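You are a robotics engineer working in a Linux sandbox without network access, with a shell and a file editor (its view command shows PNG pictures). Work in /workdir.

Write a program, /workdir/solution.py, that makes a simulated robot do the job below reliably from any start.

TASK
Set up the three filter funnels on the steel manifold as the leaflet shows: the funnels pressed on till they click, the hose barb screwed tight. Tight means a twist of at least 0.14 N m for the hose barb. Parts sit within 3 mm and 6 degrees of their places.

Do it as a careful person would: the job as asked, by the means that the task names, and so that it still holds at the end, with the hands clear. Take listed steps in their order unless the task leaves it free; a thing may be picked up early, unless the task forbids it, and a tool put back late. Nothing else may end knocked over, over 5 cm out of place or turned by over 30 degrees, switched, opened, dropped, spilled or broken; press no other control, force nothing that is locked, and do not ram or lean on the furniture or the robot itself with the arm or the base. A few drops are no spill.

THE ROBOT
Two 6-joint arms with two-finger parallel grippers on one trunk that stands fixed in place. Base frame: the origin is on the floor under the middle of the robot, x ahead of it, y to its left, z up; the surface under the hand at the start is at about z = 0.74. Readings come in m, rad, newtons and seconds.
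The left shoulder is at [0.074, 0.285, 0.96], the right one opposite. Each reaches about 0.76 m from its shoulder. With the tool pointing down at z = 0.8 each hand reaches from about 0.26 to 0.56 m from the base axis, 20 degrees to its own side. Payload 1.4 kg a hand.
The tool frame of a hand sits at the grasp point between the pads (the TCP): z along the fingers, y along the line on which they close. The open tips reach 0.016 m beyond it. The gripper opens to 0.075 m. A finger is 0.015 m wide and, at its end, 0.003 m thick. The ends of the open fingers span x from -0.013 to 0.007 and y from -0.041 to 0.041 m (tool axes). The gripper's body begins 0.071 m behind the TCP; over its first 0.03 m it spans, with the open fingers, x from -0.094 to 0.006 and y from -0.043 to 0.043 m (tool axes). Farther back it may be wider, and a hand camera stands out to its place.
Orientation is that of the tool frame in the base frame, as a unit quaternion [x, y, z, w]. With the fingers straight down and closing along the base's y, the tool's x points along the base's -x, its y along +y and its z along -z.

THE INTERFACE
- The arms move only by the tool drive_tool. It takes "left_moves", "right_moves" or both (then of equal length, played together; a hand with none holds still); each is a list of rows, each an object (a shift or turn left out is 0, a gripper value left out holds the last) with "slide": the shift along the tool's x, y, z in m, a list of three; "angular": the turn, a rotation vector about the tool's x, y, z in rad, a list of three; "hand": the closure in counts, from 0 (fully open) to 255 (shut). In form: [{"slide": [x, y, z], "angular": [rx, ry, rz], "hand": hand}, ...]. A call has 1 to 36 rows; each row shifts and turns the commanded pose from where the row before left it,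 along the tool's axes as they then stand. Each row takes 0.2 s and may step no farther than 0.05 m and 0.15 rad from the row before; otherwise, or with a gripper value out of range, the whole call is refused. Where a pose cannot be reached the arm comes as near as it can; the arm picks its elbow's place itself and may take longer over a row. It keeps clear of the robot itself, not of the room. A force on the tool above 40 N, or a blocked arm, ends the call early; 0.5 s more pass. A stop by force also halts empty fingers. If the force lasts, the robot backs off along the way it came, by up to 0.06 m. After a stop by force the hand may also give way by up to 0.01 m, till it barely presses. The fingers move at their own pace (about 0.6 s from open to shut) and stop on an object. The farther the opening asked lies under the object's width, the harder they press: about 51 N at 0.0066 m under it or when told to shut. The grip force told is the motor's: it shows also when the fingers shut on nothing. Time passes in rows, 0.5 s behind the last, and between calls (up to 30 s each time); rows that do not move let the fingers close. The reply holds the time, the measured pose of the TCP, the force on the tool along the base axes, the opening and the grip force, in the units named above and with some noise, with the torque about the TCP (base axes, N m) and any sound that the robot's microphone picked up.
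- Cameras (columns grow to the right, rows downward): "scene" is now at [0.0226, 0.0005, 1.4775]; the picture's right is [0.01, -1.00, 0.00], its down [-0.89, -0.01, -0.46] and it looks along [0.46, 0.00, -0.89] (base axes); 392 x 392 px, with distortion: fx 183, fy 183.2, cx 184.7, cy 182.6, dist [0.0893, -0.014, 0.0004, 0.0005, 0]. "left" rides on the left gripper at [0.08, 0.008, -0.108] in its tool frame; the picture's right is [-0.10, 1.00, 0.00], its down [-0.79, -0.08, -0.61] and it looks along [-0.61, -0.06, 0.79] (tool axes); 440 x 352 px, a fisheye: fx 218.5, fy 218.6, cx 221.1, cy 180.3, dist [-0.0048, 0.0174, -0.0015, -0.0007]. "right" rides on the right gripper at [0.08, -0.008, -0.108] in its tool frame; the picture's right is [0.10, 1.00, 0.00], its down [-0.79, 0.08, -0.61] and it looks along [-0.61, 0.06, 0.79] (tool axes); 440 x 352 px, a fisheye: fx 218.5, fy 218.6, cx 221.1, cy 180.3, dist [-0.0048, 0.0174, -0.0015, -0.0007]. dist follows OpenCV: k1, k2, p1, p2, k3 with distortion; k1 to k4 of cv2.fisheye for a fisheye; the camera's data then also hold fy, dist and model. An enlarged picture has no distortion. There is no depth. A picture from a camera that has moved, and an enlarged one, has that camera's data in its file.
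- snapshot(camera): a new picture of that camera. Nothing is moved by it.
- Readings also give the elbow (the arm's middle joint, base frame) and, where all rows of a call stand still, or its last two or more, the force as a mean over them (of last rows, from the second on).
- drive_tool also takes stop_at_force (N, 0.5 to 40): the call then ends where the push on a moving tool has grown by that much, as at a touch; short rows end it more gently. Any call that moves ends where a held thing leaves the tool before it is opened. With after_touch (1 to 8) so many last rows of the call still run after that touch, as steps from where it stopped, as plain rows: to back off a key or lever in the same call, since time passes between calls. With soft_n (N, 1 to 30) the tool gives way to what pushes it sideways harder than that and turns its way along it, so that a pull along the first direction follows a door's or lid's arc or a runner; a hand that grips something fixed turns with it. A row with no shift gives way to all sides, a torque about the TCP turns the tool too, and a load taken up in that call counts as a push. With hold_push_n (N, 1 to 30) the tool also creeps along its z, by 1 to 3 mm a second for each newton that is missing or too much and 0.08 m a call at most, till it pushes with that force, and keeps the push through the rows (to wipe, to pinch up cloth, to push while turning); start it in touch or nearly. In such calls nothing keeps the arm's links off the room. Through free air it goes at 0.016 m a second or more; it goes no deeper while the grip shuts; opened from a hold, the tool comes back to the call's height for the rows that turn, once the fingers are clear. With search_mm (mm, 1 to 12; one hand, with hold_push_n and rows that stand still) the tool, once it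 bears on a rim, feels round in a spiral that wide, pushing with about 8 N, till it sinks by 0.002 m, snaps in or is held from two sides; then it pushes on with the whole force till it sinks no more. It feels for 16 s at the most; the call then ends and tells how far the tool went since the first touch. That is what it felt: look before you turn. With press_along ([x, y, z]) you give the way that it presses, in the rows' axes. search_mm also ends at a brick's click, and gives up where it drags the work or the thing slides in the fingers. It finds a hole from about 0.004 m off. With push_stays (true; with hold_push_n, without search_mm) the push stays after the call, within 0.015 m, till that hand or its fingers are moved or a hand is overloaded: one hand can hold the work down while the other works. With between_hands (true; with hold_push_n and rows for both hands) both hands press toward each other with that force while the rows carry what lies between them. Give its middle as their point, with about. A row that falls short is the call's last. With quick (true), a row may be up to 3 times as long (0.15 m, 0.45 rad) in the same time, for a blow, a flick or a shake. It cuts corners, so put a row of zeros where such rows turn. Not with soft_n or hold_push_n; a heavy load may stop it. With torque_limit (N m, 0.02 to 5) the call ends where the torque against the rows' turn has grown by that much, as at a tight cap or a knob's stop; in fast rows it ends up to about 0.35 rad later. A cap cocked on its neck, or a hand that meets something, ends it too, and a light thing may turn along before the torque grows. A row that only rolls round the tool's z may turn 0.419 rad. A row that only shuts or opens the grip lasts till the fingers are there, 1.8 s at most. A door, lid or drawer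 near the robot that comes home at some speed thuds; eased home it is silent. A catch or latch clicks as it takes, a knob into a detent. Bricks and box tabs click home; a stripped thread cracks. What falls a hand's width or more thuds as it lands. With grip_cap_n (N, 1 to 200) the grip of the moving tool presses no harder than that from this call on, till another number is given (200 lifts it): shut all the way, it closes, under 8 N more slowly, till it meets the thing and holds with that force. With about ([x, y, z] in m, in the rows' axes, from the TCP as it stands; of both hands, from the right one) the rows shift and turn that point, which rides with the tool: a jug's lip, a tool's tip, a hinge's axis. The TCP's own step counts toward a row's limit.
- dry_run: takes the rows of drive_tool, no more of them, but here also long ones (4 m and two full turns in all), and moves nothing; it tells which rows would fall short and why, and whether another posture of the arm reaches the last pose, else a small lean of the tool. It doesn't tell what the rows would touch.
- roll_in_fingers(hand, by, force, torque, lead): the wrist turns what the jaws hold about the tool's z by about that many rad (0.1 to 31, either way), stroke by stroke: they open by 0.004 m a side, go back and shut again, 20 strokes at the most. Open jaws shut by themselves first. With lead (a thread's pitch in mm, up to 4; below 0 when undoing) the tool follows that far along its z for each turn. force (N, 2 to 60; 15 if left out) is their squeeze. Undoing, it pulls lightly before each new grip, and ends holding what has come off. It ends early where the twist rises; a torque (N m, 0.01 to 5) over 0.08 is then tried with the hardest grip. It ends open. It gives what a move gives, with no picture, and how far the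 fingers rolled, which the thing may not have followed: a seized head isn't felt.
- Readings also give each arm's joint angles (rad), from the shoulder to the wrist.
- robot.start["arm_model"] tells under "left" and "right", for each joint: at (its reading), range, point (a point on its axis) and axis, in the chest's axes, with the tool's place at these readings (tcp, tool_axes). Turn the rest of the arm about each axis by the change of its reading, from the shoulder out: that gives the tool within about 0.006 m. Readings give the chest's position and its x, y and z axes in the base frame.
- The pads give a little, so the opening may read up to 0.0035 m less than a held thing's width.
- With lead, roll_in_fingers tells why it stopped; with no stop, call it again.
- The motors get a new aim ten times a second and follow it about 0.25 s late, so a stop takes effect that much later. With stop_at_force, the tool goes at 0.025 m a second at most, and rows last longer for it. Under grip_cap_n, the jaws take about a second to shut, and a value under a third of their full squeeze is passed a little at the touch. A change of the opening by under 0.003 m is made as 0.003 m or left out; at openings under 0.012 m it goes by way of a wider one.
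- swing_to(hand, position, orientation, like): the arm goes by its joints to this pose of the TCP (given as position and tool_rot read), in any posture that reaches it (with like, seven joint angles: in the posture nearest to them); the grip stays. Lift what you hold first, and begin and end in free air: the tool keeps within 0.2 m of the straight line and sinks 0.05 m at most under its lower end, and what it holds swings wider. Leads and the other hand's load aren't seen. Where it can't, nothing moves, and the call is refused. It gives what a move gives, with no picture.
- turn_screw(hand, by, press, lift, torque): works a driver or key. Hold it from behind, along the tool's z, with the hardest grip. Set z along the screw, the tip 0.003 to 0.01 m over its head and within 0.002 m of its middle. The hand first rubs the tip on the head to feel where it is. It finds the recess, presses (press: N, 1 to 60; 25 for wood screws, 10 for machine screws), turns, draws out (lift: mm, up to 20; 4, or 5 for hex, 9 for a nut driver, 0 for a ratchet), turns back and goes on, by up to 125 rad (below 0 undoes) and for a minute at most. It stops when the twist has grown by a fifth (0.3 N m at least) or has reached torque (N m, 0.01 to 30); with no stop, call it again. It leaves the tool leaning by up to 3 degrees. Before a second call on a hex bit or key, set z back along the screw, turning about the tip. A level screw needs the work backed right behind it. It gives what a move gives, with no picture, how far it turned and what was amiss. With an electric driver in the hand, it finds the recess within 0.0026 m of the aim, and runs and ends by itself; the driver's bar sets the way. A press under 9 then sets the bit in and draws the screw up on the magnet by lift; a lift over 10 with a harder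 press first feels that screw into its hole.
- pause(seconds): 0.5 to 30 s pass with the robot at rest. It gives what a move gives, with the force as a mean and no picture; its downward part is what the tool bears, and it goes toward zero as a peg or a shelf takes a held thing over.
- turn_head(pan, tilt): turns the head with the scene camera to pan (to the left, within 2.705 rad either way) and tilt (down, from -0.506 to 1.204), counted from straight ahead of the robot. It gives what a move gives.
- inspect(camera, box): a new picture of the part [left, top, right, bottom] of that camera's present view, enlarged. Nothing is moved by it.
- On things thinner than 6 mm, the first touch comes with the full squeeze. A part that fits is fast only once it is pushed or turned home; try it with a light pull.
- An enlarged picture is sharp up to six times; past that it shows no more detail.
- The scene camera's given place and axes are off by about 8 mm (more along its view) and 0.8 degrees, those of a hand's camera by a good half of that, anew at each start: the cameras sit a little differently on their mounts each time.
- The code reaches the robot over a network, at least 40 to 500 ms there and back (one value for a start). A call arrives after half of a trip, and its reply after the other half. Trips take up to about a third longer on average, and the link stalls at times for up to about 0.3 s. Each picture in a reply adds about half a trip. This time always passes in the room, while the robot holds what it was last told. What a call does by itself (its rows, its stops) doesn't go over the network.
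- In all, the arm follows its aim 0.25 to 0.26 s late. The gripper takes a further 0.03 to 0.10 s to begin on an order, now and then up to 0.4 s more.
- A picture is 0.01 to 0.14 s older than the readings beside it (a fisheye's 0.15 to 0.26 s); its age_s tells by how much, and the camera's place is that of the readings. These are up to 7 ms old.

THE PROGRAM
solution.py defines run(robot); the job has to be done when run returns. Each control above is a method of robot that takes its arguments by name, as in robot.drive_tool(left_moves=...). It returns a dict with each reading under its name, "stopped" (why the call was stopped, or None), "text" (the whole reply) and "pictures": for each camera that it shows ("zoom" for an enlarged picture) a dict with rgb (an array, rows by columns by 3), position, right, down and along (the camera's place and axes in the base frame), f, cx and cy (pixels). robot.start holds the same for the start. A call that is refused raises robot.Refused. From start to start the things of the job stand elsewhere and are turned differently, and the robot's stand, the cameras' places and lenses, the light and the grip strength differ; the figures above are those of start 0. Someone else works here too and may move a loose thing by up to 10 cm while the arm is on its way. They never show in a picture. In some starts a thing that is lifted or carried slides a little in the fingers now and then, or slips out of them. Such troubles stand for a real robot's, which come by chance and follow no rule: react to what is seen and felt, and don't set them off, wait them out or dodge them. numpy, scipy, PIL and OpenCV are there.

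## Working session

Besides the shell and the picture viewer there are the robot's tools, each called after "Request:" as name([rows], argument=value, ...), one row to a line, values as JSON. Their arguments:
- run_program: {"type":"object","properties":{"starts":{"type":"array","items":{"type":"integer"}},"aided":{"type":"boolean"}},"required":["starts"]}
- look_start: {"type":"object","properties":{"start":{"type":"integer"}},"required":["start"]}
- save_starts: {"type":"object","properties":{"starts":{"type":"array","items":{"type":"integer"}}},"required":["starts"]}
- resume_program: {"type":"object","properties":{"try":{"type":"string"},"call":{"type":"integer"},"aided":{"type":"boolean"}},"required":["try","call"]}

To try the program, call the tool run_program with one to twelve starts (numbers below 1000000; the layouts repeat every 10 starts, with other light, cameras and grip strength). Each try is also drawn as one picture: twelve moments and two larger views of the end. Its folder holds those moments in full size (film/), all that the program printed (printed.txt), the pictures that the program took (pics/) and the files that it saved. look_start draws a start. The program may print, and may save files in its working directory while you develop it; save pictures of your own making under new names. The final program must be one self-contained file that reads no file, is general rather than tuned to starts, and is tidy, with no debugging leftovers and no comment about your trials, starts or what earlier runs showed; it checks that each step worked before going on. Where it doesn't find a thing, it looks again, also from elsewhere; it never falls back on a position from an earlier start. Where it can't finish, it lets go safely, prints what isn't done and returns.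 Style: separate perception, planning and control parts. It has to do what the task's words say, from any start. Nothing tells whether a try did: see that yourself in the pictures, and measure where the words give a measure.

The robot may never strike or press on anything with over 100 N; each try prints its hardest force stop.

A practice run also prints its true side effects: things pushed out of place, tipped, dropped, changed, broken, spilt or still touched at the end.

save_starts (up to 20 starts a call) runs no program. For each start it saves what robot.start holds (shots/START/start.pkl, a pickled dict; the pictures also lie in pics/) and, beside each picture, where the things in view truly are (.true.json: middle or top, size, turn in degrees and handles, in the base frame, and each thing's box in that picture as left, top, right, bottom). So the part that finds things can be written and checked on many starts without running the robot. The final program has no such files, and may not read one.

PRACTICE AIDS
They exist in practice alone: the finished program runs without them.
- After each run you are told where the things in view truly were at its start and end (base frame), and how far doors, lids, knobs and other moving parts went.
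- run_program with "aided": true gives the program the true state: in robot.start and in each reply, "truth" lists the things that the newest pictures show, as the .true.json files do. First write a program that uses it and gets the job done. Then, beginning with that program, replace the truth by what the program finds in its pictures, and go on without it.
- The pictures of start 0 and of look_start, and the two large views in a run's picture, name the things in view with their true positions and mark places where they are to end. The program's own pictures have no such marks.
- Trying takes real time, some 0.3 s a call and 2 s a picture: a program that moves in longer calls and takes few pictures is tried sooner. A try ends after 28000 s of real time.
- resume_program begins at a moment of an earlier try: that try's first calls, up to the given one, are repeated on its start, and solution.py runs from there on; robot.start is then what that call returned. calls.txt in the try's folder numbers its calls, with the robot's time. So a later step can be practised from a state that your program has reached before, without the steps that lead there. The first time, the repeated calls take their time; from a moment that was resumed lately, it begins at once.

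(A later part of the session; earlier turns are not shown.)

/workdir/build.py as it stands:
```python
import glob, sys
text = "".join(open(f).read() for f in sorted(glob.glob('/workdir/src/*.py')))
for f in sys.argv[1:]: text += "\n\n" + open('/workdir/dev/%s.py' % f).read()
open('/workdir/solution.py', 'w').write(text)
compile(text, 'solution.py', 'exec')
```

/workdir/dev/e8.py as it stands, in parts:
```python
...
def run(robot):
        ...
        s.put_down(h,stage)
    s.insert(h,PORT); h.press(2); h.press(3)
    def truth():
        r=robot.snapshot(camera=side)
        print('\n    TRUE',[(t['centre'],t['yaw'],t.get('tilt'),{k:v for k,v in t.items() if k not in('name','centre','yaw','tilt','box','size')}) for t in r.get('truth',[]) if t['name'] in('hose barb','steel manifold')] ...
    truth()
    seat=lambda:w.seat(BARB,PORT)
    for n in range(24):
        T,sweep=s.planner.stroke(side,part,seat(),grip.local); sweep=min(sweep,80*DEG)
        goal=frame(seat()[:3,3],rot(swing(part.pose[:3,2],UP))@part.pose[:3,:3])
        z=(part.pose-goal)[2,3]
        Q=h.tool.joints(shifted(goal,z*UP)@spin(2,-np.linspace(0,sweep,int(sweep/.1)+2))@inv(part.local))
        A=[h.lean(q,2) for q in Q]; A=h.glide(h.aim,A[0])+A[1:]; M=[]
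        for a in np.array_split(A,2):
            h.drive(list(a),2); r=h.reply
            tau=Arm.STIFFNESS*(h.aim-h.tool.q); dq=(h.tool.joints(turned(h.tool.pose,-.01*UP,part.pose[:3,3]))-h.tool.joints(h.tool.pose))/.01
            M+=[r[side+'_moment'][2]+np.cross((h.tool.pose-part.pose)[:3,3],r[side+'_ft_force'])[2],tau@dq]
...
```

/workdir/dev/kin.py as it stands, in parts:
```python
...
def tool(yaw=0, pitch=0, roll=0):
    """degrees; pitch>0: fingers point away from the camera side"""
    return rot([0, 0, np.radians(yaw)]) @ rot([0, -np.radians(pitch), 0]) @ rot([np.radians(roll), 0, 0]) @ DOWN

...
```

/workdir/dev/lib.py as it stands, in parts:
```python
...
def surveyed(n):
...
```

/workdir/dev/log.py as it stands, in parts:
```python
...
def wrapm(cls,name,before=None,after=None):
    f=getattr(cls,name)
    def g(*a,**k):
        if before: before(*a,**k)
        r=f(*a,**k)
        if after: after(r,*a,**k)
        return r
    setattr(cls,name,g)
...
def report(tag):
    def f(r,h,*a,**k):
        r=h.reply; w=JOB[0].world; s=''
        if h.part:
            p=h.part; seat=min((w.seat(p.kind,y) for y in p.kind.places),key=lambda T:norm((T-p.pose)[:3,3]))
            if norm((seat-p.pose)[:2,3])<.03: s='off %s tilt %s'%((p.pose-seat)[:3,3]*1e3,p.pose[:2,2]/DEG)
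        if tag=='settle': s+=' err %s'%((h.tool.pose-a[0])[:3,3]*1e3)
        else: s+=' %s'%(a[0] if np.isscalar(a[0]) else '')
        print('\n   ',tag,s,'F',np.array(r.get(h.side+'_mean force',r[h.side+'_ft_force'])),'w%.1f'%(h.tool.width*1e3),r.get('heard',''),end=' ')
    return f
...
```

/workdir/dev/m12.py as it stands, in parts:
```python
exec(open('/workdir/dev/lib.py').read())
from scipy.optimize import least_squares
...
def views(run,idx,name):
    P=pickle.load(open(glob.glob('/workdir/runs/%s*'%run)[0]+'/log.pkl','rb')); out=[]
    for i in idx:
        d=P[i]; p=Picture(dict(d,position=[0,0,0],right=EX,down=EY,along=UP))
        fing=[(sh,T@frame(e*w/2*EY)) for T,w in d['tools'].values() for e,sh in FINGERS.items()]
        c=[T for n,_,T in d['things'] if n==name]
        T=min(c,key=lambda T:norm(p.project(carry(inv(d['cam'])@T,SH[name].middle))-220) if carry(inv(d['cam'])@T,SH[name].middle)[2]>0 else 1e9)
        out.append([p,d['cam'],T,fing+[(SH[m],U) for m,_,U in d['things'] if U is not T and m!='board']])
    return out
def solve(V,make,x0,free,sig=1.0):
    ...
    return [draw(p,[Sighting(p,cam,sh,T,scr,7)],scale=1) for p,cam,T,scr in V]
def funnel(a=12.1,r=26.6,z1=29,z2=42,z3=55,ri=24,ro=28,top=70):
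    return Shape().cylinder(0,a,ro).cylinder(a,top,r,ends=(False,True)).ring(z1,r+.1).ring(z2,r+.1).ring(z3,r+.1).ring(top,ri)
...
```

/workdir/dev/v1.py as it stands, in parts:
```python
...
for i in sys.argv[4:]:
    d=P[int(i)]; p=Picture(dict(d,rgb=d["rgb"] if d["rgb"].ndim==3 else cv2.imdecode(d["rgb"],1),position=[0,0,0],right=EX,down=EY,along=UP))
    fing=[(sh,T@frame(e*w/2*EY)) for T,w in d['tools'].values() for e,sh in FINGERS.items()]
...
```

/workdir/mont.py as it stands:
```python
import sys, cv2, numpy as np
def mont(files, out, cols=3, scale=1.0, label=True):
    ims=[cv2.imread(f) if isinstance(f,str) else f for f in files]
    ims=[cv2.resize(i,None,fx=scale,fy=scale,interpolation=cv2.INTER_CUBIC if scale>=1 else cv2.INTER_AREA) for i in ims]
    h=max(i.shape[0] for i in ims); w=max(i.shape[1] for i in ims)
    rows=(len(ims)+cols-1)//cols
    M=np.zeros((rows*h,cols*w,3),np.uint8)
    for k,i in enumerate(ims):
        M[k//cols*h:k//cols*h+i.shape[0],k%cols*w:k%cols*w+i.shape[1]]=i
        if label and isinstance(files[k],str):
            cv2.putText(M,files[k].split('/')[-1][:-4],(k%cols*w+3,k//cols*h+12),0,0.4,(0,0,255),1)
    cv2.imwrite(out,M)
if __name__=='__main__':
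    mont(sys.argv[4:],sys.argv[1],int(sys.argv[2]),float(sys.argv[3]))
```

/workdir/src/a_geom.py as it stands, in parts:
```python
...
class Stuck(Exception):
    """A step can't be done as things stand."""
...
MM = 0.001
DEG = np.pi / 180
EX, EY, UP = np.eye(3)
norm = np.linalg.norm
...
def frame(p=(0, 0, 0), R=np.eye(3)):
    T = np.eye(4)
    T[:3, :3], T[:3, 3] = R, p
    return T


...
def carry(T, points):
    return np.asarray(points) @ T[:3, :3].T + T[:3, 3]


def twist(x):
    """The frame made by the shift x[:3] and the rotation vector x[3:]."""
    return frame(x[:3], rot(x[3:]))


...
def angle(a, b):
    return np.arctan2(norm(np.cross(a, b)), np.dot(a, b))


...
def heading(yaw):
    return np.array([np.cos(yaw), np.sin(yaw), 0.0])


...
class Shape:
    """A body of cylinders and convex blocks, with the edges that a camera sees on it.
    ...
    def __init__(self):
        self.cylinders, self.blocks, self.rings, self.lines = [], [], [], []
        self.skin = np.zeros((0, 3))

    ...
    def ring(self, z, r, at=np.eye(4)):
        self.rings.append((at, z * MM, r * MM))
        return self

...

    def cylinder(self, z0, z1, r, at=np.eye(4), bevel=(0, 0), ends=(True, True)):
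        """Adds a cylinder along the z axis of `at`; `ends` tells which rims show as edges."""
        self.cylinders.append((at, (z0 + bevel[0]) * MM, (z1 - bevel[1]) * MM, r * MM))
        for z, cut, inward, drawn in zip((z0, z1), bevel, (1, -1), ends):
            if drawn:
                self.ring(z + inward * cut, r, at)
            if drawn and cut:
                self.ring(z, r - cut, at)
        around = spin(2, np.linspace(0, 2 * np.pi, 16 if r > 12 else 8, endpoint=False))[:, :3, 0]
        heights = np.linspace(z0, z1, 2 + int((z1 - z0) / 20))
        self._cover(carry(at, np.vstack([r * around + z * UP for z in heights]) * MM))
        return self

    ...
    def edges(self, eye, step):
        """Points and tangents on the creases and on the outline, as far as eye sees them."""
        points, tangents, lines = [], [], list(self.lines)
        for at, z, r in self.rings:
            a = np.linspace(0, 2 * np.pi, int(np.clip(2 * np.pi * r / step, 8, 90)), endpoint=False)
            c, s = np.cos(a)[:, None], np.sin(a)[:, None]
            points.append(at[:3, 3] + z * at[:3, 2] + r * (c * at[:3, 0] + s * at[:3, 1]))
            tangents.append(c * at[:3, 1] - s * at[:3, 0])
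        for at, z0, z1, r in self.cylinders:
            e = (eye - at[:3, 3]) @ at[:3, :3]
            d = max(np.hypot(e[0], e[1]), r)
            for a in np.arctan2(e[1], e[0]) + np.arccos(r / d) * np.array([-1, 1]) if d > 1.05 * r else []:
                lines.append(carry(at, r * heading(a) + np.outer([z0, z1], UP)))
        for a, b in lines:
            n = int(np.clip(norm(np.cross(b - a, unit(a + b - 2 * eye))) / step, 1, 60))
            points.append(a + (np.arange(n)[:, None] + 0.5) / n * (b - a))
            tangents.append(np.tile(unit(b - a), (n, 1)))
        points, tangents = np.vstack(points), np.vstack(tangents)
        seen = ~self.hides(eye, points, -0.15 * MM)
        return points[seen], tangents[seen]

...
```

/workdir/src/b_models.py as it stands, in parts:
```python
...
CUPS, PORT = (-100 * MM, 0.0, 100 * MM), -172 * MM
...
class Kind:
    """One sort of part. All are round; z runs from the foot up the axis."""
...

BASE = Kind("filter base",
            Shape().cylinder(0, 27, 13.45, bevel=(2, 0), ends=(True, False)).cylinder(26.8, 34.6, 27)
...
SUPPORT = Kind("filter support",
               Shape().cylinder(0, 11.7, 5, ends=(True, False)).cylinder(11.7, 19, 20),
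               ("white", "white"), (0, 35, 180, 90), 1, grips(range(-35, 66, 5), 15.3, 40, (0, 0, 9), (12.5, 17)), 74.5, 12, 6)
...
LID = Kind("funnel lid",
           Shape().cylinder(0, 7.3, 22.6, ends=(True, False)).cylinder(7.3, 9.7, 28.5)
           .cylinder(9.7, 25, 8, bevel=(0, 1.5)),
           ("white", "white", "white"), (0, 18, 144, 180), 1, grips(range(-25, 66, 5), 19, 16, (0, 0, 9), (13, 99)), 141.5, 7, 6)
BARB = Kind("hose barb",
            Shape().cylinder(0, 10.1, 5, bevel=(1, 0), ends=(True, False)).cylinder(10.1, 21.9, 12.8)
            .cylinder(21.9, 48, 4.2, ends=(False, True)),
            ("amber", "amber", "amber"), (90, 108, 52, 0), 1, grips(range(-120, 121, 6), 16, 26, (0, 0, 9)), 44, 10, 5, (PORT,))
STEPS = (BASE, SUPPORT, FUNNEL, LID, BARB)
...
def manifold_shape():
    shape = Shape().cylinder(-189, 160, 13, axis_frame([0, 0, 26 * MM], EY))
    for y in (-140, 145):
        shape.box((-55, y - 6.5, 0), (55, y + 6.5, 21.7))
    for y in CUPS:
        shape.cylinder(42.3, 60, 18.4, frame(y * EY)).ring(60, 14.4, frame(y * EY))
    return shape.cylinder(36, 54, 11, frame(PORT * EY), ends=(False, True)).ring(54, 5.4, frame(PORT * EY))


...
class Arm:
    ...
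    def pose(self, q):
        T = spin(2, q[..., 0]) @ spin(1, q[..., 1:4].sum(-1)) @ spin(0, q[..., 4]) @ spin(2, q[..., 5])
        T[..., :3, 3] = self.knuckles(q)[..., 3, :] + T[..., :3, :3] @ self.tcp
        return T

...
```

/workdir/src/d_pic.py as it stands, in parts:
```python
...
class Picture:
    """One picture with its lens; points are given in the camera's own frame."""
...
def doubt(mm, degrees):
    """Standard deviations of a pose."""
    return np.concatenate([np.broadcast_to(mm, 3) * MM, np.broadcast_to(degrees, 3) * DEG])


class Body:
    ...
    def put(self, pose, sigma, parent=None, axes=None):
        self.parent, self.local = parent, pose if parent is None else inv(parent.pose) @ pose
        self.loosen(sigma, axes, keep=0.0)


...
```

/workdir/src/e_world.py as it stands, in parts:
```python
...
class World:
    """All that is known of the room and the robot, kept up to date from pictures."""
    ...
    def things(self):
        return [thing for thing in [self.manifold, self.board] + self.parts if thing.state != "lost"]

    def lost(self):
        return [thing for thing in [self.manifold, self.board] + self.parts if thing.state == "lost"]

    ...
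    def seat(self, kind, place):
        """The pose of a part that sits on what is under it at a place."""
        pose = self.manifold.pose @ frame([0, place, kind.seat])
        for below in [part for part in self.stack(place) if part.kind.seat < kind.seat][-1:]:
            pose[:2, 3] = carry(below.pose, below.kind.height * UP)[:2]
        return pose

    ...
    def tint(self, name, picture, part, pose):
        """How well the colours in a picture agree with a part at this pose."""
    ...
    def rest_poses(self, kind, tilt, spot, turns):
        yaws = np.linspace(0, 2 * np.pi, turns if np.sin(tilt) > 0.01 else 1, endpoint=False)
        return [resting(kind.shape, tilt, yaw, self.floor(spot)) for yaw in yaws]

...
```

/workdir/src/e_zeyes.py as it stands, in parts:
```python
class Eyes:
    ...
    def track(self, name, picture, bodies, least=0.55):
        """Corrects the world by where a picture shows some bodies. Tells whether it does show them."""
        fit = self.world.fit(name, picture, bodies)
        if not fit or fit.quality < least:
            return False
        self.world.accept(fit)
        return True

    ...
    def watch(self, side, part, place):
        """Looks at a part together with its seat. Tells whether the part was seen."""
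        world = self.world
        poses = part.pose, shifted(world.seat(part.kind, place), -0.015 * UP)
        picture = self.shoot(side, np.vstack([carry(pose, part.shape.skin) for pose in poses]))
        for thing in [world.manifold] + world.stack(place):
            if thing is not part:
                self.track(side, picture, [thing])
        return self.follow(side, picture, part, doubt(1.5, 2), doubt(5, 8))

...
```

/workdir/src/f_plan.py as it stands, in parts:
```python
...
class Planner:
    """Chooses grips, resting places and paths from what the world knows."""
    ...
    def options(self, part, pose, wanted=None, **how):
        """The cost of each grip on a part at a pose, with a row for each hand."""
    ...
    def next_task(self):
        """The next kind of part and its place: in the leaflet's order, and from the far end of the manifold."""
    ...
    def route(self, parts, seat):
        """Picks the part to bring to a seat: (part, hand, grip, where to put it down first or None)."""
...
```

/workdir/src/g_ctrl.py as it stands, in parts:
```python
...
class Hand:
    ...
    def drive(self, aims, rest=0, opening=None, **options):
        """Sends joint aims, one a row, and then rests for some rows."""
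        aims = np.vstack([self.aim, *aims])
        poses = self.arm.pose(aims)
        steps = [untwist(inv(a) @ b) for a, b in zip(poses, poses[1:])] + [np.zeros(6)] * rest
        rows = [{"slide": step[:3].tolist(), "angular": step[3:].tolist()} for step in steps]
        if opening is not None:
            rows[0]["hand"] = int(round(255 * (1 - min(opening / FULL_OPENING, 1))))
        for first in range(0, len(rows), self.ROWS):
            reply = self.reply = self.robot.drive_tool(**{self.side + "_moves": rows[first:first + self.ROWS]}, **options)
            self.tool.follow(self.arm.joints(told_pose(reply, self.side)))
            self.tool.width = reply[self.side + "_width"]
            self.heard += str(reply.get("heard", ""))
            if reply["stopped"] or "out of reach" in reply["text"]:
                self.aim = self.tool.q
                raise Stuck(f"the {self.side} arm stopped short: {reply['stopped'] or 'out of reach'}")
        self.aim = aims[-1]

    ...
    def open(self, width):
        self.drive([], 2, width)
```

View /workdir/tmp/a.png

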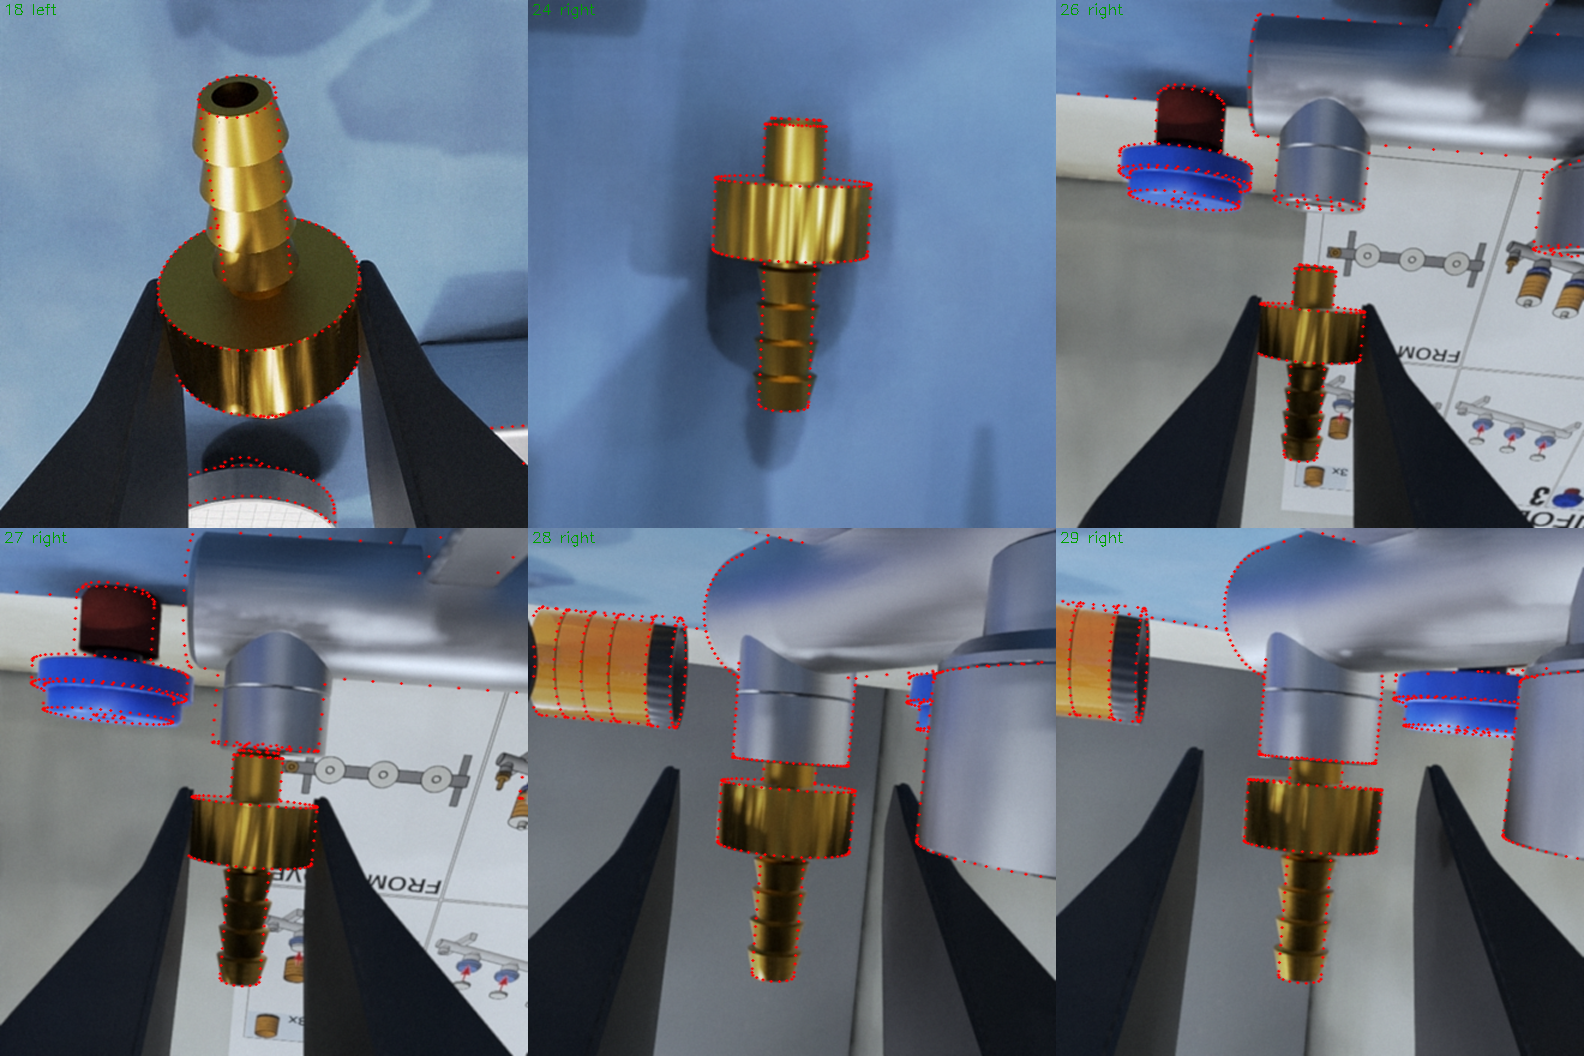

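```bash
cd /workdir && python3 - <<'EOF'
s=open('src/a_geom.py').read()
s=s.replace("self.cylinders, self.blocks, self.rings, self.lines = [], [], [], []","self.cylinders, self.blocks, self.rings, self.flanks, self.lines = [], [], [], [], []")
s=s.replace('''    def cylinder(self, z0, z1, r, at=np.eye(4), bevel=(0, 0), ends=(True, True)):
        """Adds a cylinder along the z axis of `at`; `ends` tells which rims show as edges."""
        self.cylinders.append((at, (z0 + bevel[0]) * MM, (z1 - bevel[1]) * MM, r * MM))
''','''    def cylinder(self, z0, z1, r, at=np.eye(4), bevel=(0, 0), ends=(True, True), taper=0):
        """Adds a cylinder along the z axis of `at`; `ends` tells which rims show as edges."""
        self.cylinders.append((at, (z0 + bevel[0]) * MM, (z1 - bevel[1]) * MM, (r - taper) * MM))
        self.flanks.append((*self.cylinders[-1], r * MM))
''')
s=s.replace('''        for at, z0, z1, r in self.cylinders:
            e = (eye - at[:3, 3]) @ at[:3, :3]
            d = max(np.hypot(e[0], e[1]), r)
            for a in np.arctan2(e[1], e[0]) + np.arccos(r / d) * np.array([-1, 1]) if d > 1.05 * r else []:
                lines.append(carry(at, r * heading(a) + np.outer([z0, z1], UP)))
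''','''        for at, z0, z1, r1, r0 in self.flanks:
            x, y, z = (eye - at[:3, 3]) @ at[:3, :3]
            cos = (r0 + (r1 - r0) * (z - z0) / (z1 - z0)) / (np.hypot(x, y) + 1e-9)
            for a in np.arctan2(y, x) + np.arccos(cos) * np.array([-1, 1]) if abs(cos) < 0.95 else []:
                lines.append(carry(at, np.outer([r0, r1], heading(a)) + np.outer([z0, z1], UP)))
''')
open('src/a_geom.py','w').write(s)
s=open('src/b_models.py').read()
s=s.replace('''BARB = Kind("hose barb",
            Shape().cylinder(0, 10.1, 5, bevel=(1, 0), ends=(True, False)).cylinder(10.1, 21.9, 12.8)
            .cylinder(21.9, 48, 4.2, ends=(False, True)),
            ("amber", "amber", "amber"),''','''BARB = Kind("hose barb", barb_shape(),
            ("amber",) * 6,''')
s=s.replace('''BASE = Kind(''','''def barb_shape():
    shape = Shape().cylinder(0, 10.1, 5, bevel=(1, 0), ends=(True, False)).cylinder(10.1, 21.9, 12.8).ring(48, 3.7)
    for z in (24, 30, 36, 42):
        shape.cylinder(z, z + 6, 4.8, ends=(True, False), taper=1.1)
    return shape


BASE = Kind(''')
s=s.replace("ends=(False, True)).ring(54, 5.4, frame(PORT * EY))","ends=(False, True)).ring(54, 5.4, frame(PORT * EY)).ring(41, 11.1, frame(PORT * EY))")
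open('src/b_models.py','w').write(s)
s=open('src/g_ctrl.py').read()
s=s.replace('''            if reply["stopped"] or "out of reach" in reply["text"]:
                self.aim = self.tool.q
                raise Stuck(f"the {self.side} arm stopped short: {reply['stopped'] or 'out of reach'}")
''','''            for reason in [reply["stopped"]] + [line for line in reply["text"].splitlines() if "out of reach" in line]:
                if reason:
                    self.aim = self.tool.q
                    raise Stuck(f"the {self.side} arm stopped short: {reason}")
''')
open('src/g_ctrl.py','w').write(s)
s=open('src/e_zeyes.py').read()
s=s.replace("self.track(side, picture, [thing])","self.track(side, picture, [thing], 0.42)")
open('src/e_zeyes.py','w').write(s)
s=open('dev/log.py').read()
s=s.replace("r.get('heard',''),end","np.round((h.aim-h.tool.q)*1e3).astype(int),end")
open('dev/log.py','w').write(s)
s=open('dev/m12.py').read()
s=s[:s.index('def funnel')].replace('p=Picture(dict(d,position','p=Picture(dict(d,rgb=d["rgb"] if d["rgb"].ndim==3 else cv2.imdecode(d["rgb"],1),position')+'''
def barb(z=24,d=6,r0=4.8,r1=3.7,a=10.1,b=21.9,rn=12.8):
    shape = Shape().cylinder(0, a, 5, bevel=(1, 0), ends=(True, False)).cylinder(a, b, rn).ring(48, r1)
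    for k in range(4): shape.cylinder(z+k*d, z+k*d+d, r0, ends=(True, False), taper=r0-r1)
    return shape
ims=solve(views('014_start4',[16,18,24,27,28,29],'hose barb')+views('012',[30,31],'hose barb'),barb,dict(z=24,d=6,r0=4.8,r1=3.7,a=10.1,b=21.9,rn=12.8),['z','d','a','b','rn'])
mont(ims,'/workdir/tmp/a.png',4)
'''
open('dev/m12.py','w').write(s)
EOF
cat > dev/t4.py <<'EOF'
exec(open('/workdir/dev/lib.py').read())
for n in sys.argv[1:]:
    w=surveyed(n); pl=Planner(w); out=''; t0=time.time()
    for p in w.parts:
        if p.kind in (LID,SUPPORT) and p.pose[2,2]<.9: p.put(w.rest_poses(p.kind,0,p.middle,1)[0],doubt(1,1))
    while pl.next_task():
        kind,y=pl.next_task(); seat=w.seat(kind,y); parts=[p for p in w.parts if p.kind is kind and p.state=='loose']
        if len(parts)==len(kind.places): out+='| '+kind.name[-6:]+' '
        for k in range(4):
            try: part,side,grip,stage=pl.route(parts,seat)
            except Stuck as e: out+='STUCK '; part=parts[0]; break
            out+='%s%d%s'%(side[0],round(grip.pitch/DEG),' ' if stage is None else '>%d>'%round(angle(stage[:3,2],UP)/DEG))
            if stage is None: break
            part.put(stage,doubt(1,1))
        part.put(seat,doubt(1,1),w.manifold); part.state='seated'
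    print(n,'t%.0f'%(time.time()-t0),out,flush=True)
EOF
export OMP_NUM_THREADS=1; python3 dev/m12.py; (python3 dev/t4.py 0 1 2 3 4 & python3 dev/t4.py 5 6 7 8 9; wait)
```

```text
{'z': 24.25, 'd': 5.99, 'r0': 4.8, 'r1': 3.7, 'a': 10.21, 'b': 22.07, 'rn': 12.46} merit [0.51 0.43 0.48 0.44 0.45 0.48 0.48 0.43]
5 t6 | r base l25 r45 r35 | upport r35 l35 l30 | funnel r66 r84 r120>91>r66 | el lid l45 l40 STUCK | e barb STUCK 
0 t9 | r base r40 r25 r15 | upport r15 l20 l15 | funnel r66 r60 r-48 | el lid l35 l20 l25 | e barb l-78>90>r60 
6 t10 | r base r40 r30 r20 | upport r25 l30 l20 | funnel r84 r72 r120>91>r60 | el lid r35 l35 l25 | e barb l114>90>r60 
7 t6 | r base l40 r45 r45 | upport r40 l40 r45 | funnel r72 r72 r-54 | el lid r40 l50 l45 | e barb l-54>90>r60 Traceback (most recent call last):
  File "/workdir/dev/t4.py", line 10, in <module>
    try: part,side,grip,stage=pl.route(parts,seat)
                              ~~~~~~~~^^^^^^^^^^^^
  File "/workdir/src/f_plan.py", line 131, in route
    goal = self.fitting(parts[0], seat)
                        ~~~~~^^^
IndexError: list index out of range
Traceback (most recent call last):
  File "/workdir/dev/t4.py", line 10, in <module>
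    try: part,side,grip,stage=pl.route(parts,seat)
                              ~~~~~~~~^^^^^^^^^^^^
  File "/workdir/src/f_plan.py", line 131, in route
    goal = self.fitting(parts[0], seat)
                        ~~~~~^^^
IndexError: list index out of range
```

View /workdir/tmp/a.png

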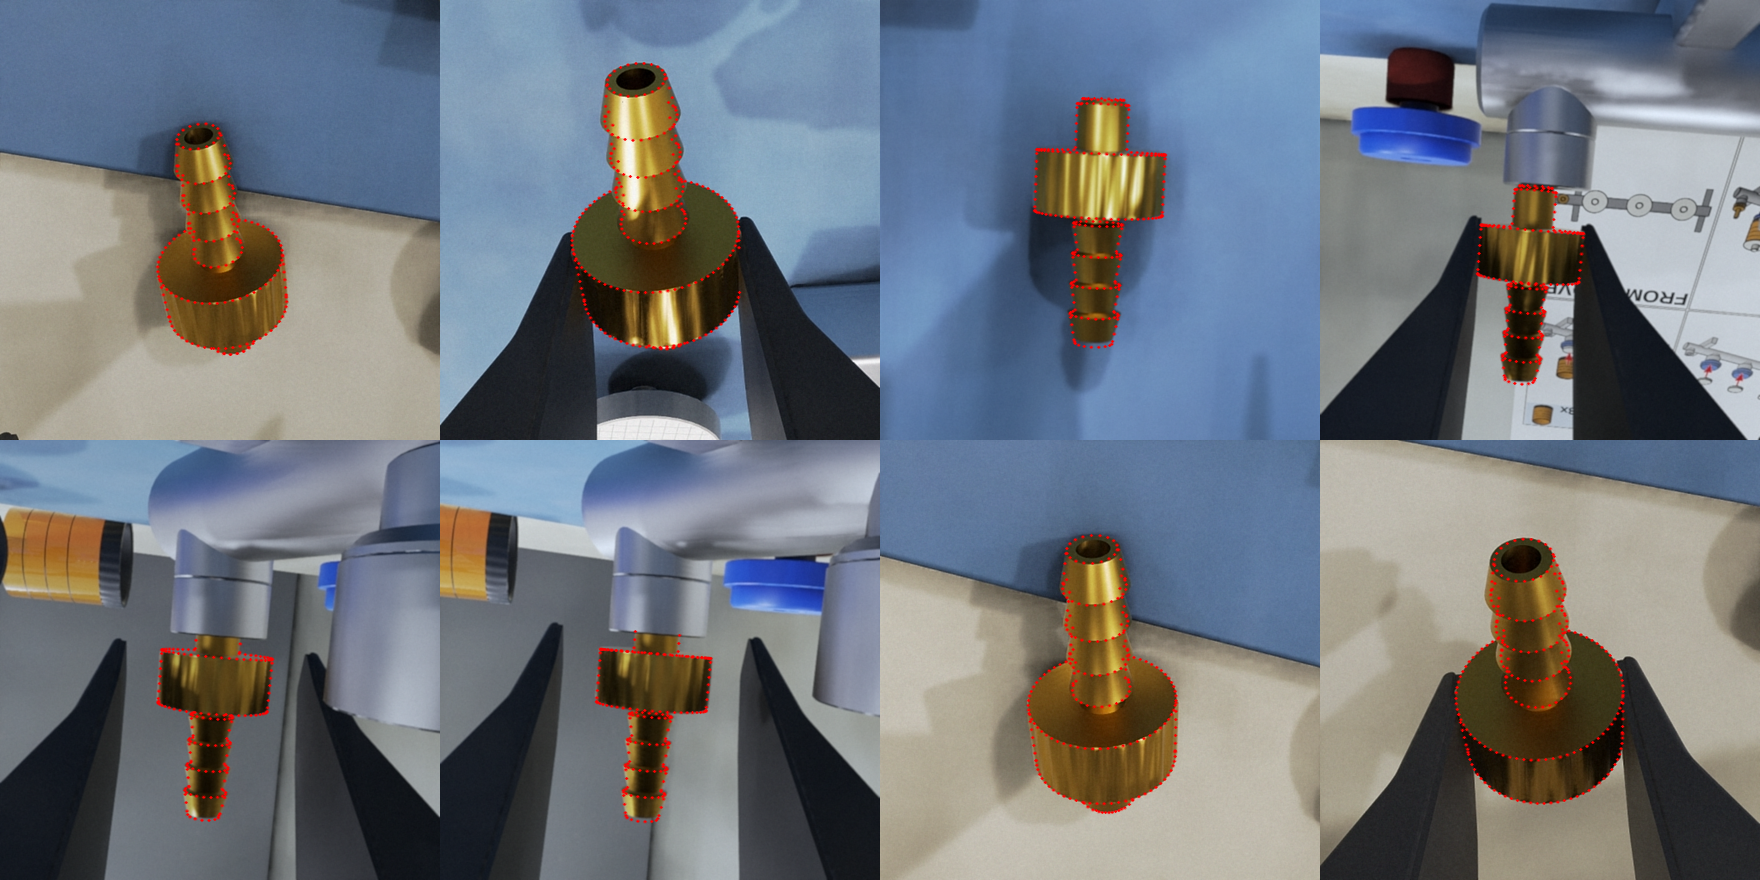

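```bash
cd /workdir && sed -i 's/shape.cylinder(z, z + 6, 4.8, ends=(True, False), taper=1.1)/shape.cylinder(z, z + 6, 5, ends=(True, False), taper=1.15)/; s/.ring(48, 3.7)/.ring(48, 3.85)/' src/b_models.py && cat > dev/t2.py <<'EOF'
exec(open('/workdir/dev/lib.py').read())
_c=World.confirm; _f=World.fit; L=[]
def fit(w,name,pic,b):
    f=_f(w,name,pic,b)
    if f: f.pose=b[0].pose@twist(f.z); L.append(f)
    return f
def confirm(w,name,pic,part,g):
    L.clear(); r=_c(w,name,pic,part,g)
    if not L: return r
    f=min(L,key=lambda f:norm(f.pose-part.pose)) if r else max(L,key=lambda f:f.quality); m=carry(f.pose,part.shape.middle)
    e,tt=min((norm(m-t['centre']),t['tilt']) for t in truth if t['name']==part.kind.name); tilt=angle(f.pose[:3,2],UP)/DEG; tint=w.tint(name,pic,part,f.pose)
    if not r and (e<.03 or f.quality>.5) or r and (f.quality<.72 or tint<.7 or e>.03 or abs(tilt-tt)>12): print(n,'  %-15s %d share %.2f q %.2f tint %.2f err %3.0f tilt %d/%d %s'%(part.kind.name,r,f.share,f.quality,tint,e*1e3,tilt,tt,'' if (e<.03)==r else '<<<<'))
    return r
World.fit=fit; World.confirm=confirm
for n in sys.argv[1:]:
    truth=pickle.load(open(f'/workdir/runs/007_start{n}/log.pkl','rb'))['pics'][6]['truth']
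    w=surveyed(n)
    if w.lost(): print(n,'LOST',[p.kind.name for p in w.lost()])
EOF
export OMP_NUM_THREADS=1; (python3 dev/t2.py 0 1 2 3 4 & python3 dev/t2.py 5 6 7 8 9; wait)
```

```text
Traceback (most recent call last):
  File "/workdir/dev/t2.py", line 17, in <module>
    w=surveyed(n)
  File "<string>", line 26, in surveyed
  File "/workdir/dev/t2.py", line 5, in fit
    if f: f.pose=b[0].pose@twist(f.z); L.append(f)
                           ~~~~~^^^^^
  File "/workdir/src/a_geom.py", line 56, in twist
    return frame(x[:3], rot(x[3:]))
                        ~~~^^^^^^^
  File "/workdir/src/a_geom.py", line 29, in rot
    return cv2.Rodrigues(np.asarray(w, float))[0]
           ~~~~~~~~~~~~~^^^^^^^^^^^^^^^^^^^^^^
cv2.error: OpenCV(4.12.0) /io/opencv/modules/calib3d/src/calibration_base.cpp:131: error: (-2:Unspecified error) in function 'void cv::Rodrigues(cv::InputArray, cv::OutputArray, cv::OutputArray)'
> Input matrix must be 1x3 or 3x1 for a rotation vector, or 3x3 for a rotation matrix:
>     '((srcSz == Size(3, 1) || srcSz == Size(1, 3)) && srccn == 1) || (srcSz == Size(1, 1) && srccn == 3) || (srcSz == Size(3, 3) && srccn == 1)'
> where
>     'srcSz' is [1 x 9]

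Traceback (most recent call last):
  File "/workdir/dev/t2.py", line 17, in <module>
    w=surveyed(n)
  File "<string>", line 26, in surveyed
  File "/workdir/dev/t2.py", line 5, in fit
    if f: f.pose=b[0].pose@twist(f.z); L.append(f)
                           ~~~~~^^^^^
  File "/workdir/src/a_geom.py", line 56, in twist
    return frame(x[:3], rot(x[3:]))
                        ~~~^^^^^^^
  File "/workdir/src/a_geom.py", line 29, in rot
    return cv2.Rodrigues(np.asarray(w, float))[0]
           ~~~~~~~~~~~~~^^^^^^^^^^^^^^^^^^^^^^
cv2.error: OpenCV(4.12.0) /io/opencv/modules/calib3d/src/calibration_base.cpp:131: error: (-2:Unspecified error) in function 'void cv::Rodrigues(cv::InputArray, cv::OutputArray, cv::OutputArray)'
> Input matrix must be 1x3 or 3x1 for a rotation vector, or 3x3 for a rotation matrix:
>     '((srcSz == Size(3, 1) || srcSz == Size(1, 3)) && srccn == 1) || (srcSz == Size(1, 1) && srccn == 3) || (srcSz == Size(3, 3) && srccn == 1)'
> where
>     'srcSz' is [1 x 9]
```

```bash
cd /workdir && sed -i 's/b\[0\].pose@twist(f.z); L/b[0].pose@twist(f.z[:6]); L/' dev/t2.py; export OMP_NUM_THREADS=1; (python3 dev/t2.py 0 1 2 3 4 & python3 dev/t2.py 5 6 7 8 9; wait) 2>&1 | tail -70
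```

```text
1   hose barb       0 share 1.00 q 0.58 tint 0.91 err  13 tilt 91/90 <<<<
1   hose barb       0 share 0.18 q 0.63 tint 0.98 err 708 tilt 1/90 
1 LOST ['hose barb']
2   filter support  0 share 0.33 q 0.94 tint 0.94 err 228 tilt 0/0 
2   filter support  0 share 0.35 q 0.91 tint 0.92 err 240 tilt 179/0 
2   filter support  0 share 0.33 q 0.95 tint 0.94 err 213 tilt 179/0 
2   filter support  1 share 1.00 q 0.68 tint 1.00 err   7 tilt 0/0 
3   hose barb       0 share 1.00 q 0.58 tint 0.93 err   6 tilt 90/90 <<<<
3   hose barb       0 share 0.90 q 0.58 tint 0.88 err   6 tilt 90/90 <<<<
3 LOST ['hose barb']
4   hose barb       1 share 1.00 q 0.71 tint 0.86 err  13 tilt 89/90 
8   filter funnel   1 share 1.00 q 0.88 tint 0.66 err  19 tilt 89/91 
8   filter support  1 share 1.00 q 0.92 tint 1.00 err  15 tilt 33/6 
8   hose barb       0 share 0.26 q 0.62 tint 0.98 err 675 tilt 50/90 
8   hose barb       0 share 1.00 q 0.51 tint 0.75 err  10 tilt 89/90 <<<<
8   hose barb       0 share 1.00 q 0.51 tint 0.62 err  15 tilt 48/90 <<<<
8 LOST ['hose barb']
9   hose barb       1 share 1.00 q 0.65 tint 0.99 err   8 tilt 90/90 
```

```bash
cd /workdir && python3 - <<'EOF'
s=open('src/a_geom.py').read()
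s=s.replace('''        points, tangents, lines = [], [], list(self.lines)
        for at, z, r in self.rings:
            a = np.linspace(0, 2 * np.pi, int(np.clip(2 * np.pi * r / step, 8, 90)), endpoint=False)
''','''        points, tangents, lines = [], [], list(self.lines)
        for at, z, r in self.rings:
            count = int(np.clip(2 * np.pi * r / step, 8, 90)) if r > min(1.8 * step, 7 * MM) else 0
            a = np.linspace(0, 2 * np.pi, count, endpoint=False)
''')
open('src/a_geom.py','w').write(s)
EOF
export OMP_NUM_THREADS=1; (python3 dev/t2.py 0 1 2 3 4 & python3 dev/t2.py 5 6 7 8 9; wait) 2>&1 | tail -70;  (python3 dev/t4.py 1 2 3 4 & python3 dev/t4.py 5 8 9; wait)
```

```text
2   filter support  0 share 0.37 q 0.95 tint 0.94 err 228 tilt 0/0 
2   filter support  0 share 0.38 q 0.95 tint 0.93 err 213 tilt 179/0 
2   filter support  0 share 0.40 q 0.91 tint 0.93 err 240 tilt 179/0 
2   filter support  1 share 1.00 q 0.69 tint 1.00 err   6 tilt 0/0 
3   hose barb       0 share 0.42 q 0.89 tint 0.92 err 810 tilt 49/90 
6   filter funnel   1 share 1.00 q 0.90 tint 0.69 err  13 tilt 99/100 
8   filter funnel   1 share 1.00 q 0.88 tint 0.66 err  20 tilt 89/91 
5 t7 | r base l25 r45 r35 | upport r35 l35 l30 | funnel r66 r84 r120>91>r66 | el lid l45 l40 STUCK | e barb l-60>90>r60 
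1 t10 | r base r30 r15 r15 | upport l20 r20 r15 | funnel r30 r60 r72 | el lid r35 l30 l20 | e barb l-66>90>r60 
8 t15 | r base r30 r20 r-5 | upport l25 r20 r15 | funnel r60 r-48 r-114>91>r60 | el lid r25 l35 l25 | e barb l114>90>r60 
2 t12 | r base r30 r20 r15 | upport l20 r20 r15 | funnel r84 r-42 r-54 | el lid r35 l35 l25 | e barb l-60>90>r60 
3 t10 | r base r40 r25 r15 | upport l20 r15 l20 | funnel r84 r78 r-54 | el lid l35 l25 l15 | e barb l-78>90>r60 
9 t10 | r base r25 r15 r50 | upport l20 r15 r15 | funnel r60 r66 r-54 | el lid r15 l35 l35 | e barb l78>90>r60 
4 t9 | r base r30 r20 r45 | upport l15 r20 l25 | funnel r54 r60 r-48 | el lid l40 l25 l15 | e barb l102>90>r60 
```

```bash
cd /workdir && cat > dev/t6.py <<'EOF'
exec(open('/workdir/dev/lib.py').read())
w=surveyed(5); pl=Planner(w)
d=pickle.load(open(f'/workdir/runs/007_start5/log.pkl','rb'))
print([(t['centre'],t['tilt']) for t in d['pics'][6]['truth'] if 'lid' in t['name'] or 'leaflet' in t['name']])
for p in w.parts:
    if p.kind is LID: print(p.middle,angle(p.pose[:3,2],UP)/DEG,pl.options(p,p.pose)[0])
print(w.tools['left'].arm.limits,w.tools['right'].arm.limits,w.tools['left'].arm.links,w.tools['left'].arm.tcp)
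for n in range(10):
    d=pickle.load(open(f'/workdir/runs/007_start{n}/log.pkl','rb'))
    print(n,[(t['name'][-7:],t['tilt']) for t in d['pics'][6]['truth'] if t.get('tilt',0) not in (0,89,90,91)],[(t['centre'],t['size'],t['yaw']) for t in d['pics'][6]['truth'] if 'leaflet' in t['name']],{t['name'] for t in d['pics'][6]['truth']}-{k.name for k in STEPS})
ims=[]
for n in range(10):
    d=pickle.load(open(f'/workdir/runs/007_start{n}/log.pkl','rb')); ims.append(cv2.resize(d['pics'][6]['rgb'][50:270,20:370,::-1],None,fx=1.4,fy=1.4,interpolation=cv2.INTER_CUBIC))
mont(ims,'/workdir/tmp/a.png',4)
EOF
OMP_NUM_THREADS=1 python3 dev/t6.py
```

```text
[([0.681, 0.086, 0.76], 0), ([0.517, 0.273, 0.76], 0), ([0.405, 0.382, 0.76], 0)]
[0.69 0.1  0.76] 0.3489982286318178 [ inf  inf  inf  inf  inf  inf  inf  inf  inf  inf  inf  inf  inf  inf 1.87 1.88  inf  inf  inf]
[0.52 0.28 0.76] 0.3907543246136473 [0.24 0.21 0.19 0.17 0.15 0.1  0.02 0.   0.   0.   0.   0.   0.   0.   0.09 1.57  inf  inf  inf]
[0.41 0.39 0.76] 0.38800419519140034 [0.07 0.03 0.   0.   0.   0.   0.   0.   0.   0.   0.   0.   0.   0.   0.   0.45  inf  inf  inf]
[[-1.25  1.57]
 [-1.54  2.06]
 [ 0.2   2.81]
 [-1.3   1.78]
 [-1.54  1.54]
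 [-2.06  2.06]] [[-1.57  1.25]
 [-1.54  2.06]
 [ 0.2   2.81]
 [-1.3   1.78]
 [-1.54  1.54]
 [-2.06  2.06]] [0.26 0.25 0.07] [ 0.04 -0.    0.17]
0 [(' funnel', 100)] [] set()
1 [('support', 35), (' funnel', 101)] [] set()
2 [('nel lid', 16)] [] set()
3 [] [] set()
4 [('nel lid', 15)] [] set()
5 [('support', 35), ('support', 5), (' funnel', 82)] [] set()
6 [('nel lid', 22), (' funnel', 100)] [] set()
7 [('nel lid', 17), (' funnel', 100)] [] set()
8 [('support', 6), ('nel lid', 15)] [] set()
9 [('support', 6)] [] set()
```

View /workdir/tmp/a.png

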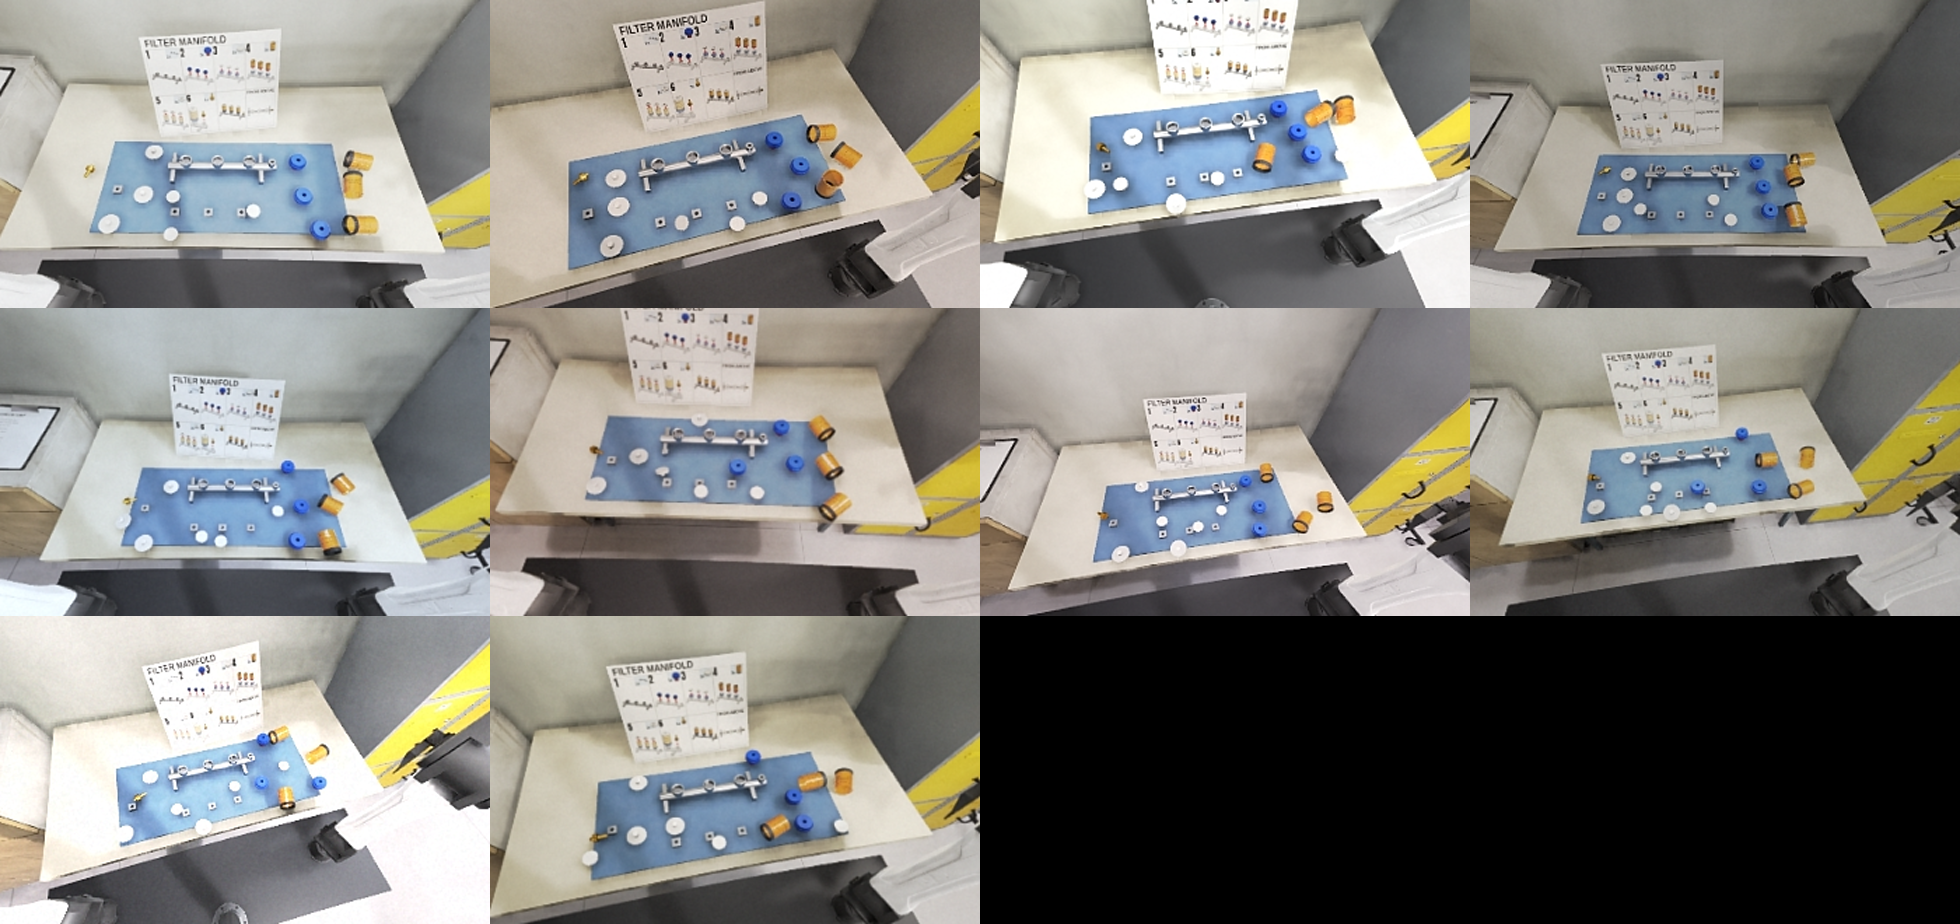

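```bash
cd /workdir && cat > dev/e8pre.py <<'EOF'
import copy, types
def _phantom(r,s,robot):
    w=s.world; pw=copy.copy(w); sh=Shape()
    for y in CUPS: sh.cylinder(70,152,28.5,frame(y*EY)).cylinder(152,167,8,frame(y*EY))
    pw.things=lambda:w.things()+([types.SimpleNamespace(shape=sh,pose=w.manifold.pose,state='seated')] if w.manifold.state!='lost' else [])
    s.planner.world=pw
wrapm(Job,'__init__',after=_phantom)
EOF
sed -i 's/sweep=min(sweep,80\*DEG)/sweep=min(sweep,80*DEG) if n==0 else sw0; sw0=sweep/' dev/e8.py; python3 build.py log e8pre e8
```

```text
(no output)
```

Request:
run_program(starts=[3], aided=true)

```text
start 3: the program crashed; ended at 10 s after 13 calls; force stops 0; side effects: none; picture: runs/015_start3/film.png
truly, at the start (base frame, m): filter base middle [0.525, -0.216, 0.769], turned 91.0 degrees; filter support middle [0.3, -0.101, 0.757], turned -142.0 degrees; funnel lid middle [0.492, 0.275, 0.76], turned -90.0 degrees; filter base middle [0.419, -0.225, 0.769], turned 16.0 degrees; filter support middle [0.376, -0.046, 0.757], turned -4.0 degrees; funnel lid middle [0.399, 0.275, 0.76], turned -90.0 degrees; filter base middle [0.326, -0.232, 0.769], turned 175.0 degrees; filter support middle [0.342, 0.21, 0.757], turned 179.0 degrees; funnel lid middle [0.295, 0.301, 0.76], turned -166.0 degrees; filter funnel middle [0.542, -0.394, 0.767], turned -168.0 degrees; filter funnel middle [0.466, -0.343, 0.776], turned 6.0 degrees; filter funnel middle [0.314, -0.317, 0.776], turned -175.0 degrees; hose barb middle [0.504, 0.366, 0.761], turned 134.0 degrees; blue work board middle [0.427, 0.03, 0.75], turned -90.0 degrees; steel manifold middle [0.477, 0.03, 0.778], turned -90.0 degrees
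truly, at the end (base frame, m): filter base middle [0.525, -0.216, 0.769], turned 91.0 degrees; filter support middle [0.3, -0.101, 0.757], turned -142.0 degrees; funnel lid middle [0.492, 0.275, 0.76], turned -90.0 degrees; filter base middle [0.419, -0.225, 0.769], turned 16.0 degrees; filter support middle [0.376, -0.046, 0.757], turned -4.0 degrees; funnel lid middle [0.399, 0.275, 0.76], turned -90.0 degrees; filter base middle [0.326, -0.232, 0.769], turned 175.0 degrees; filter support middle [0.342, 0.21, 0.757], turned 179.0 degrees; funnel lid middle [0.295, 0.301, 0.76], turned -166.0 degrees; filter funnel middle [0.542, -0.394, 0.767], turned -168.0 degrees; filter funnel middle [0.466, -0.343, 0.776], turned 6.0 degrees; filter funnel middle [0.314, -0.317, 0.776], turned -175.0 degrees; hose barb middle [0.504, 0.366, 0.761], turned 134.0 degrees
                                                                                                                                                                                                                                                                                                                                                                                                                                                                                                                                                                                                                                                                                                                                                                                                                                                                                                                                                                                                                                                                                                                                                                                                                                                                                                                                                                                                                                                                                                                                                                                   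                                                                                                                                                                                                                                                                             .
Traceback (most recent call last):
  File "solution.py", line 1553, in g
    try: f(robot)
         ~^^^^^^^
  File "solution.py", line 1574, in run
    part,side,grip,stage=s.planner.route([part],w.seat(BARB,PORT)); h=s.hands[side]
                         ~~~~~~~~~~~~~~~^^^^^^^^^^^^^^^^^^^^^^^^^^
  File "solution.py", line 1238, in route
    raise Stuck(f"no way was found to bring a {part.kind.name} to its place")
<run_path>.Stuck: no way was found to bring a hose barb to its place
```

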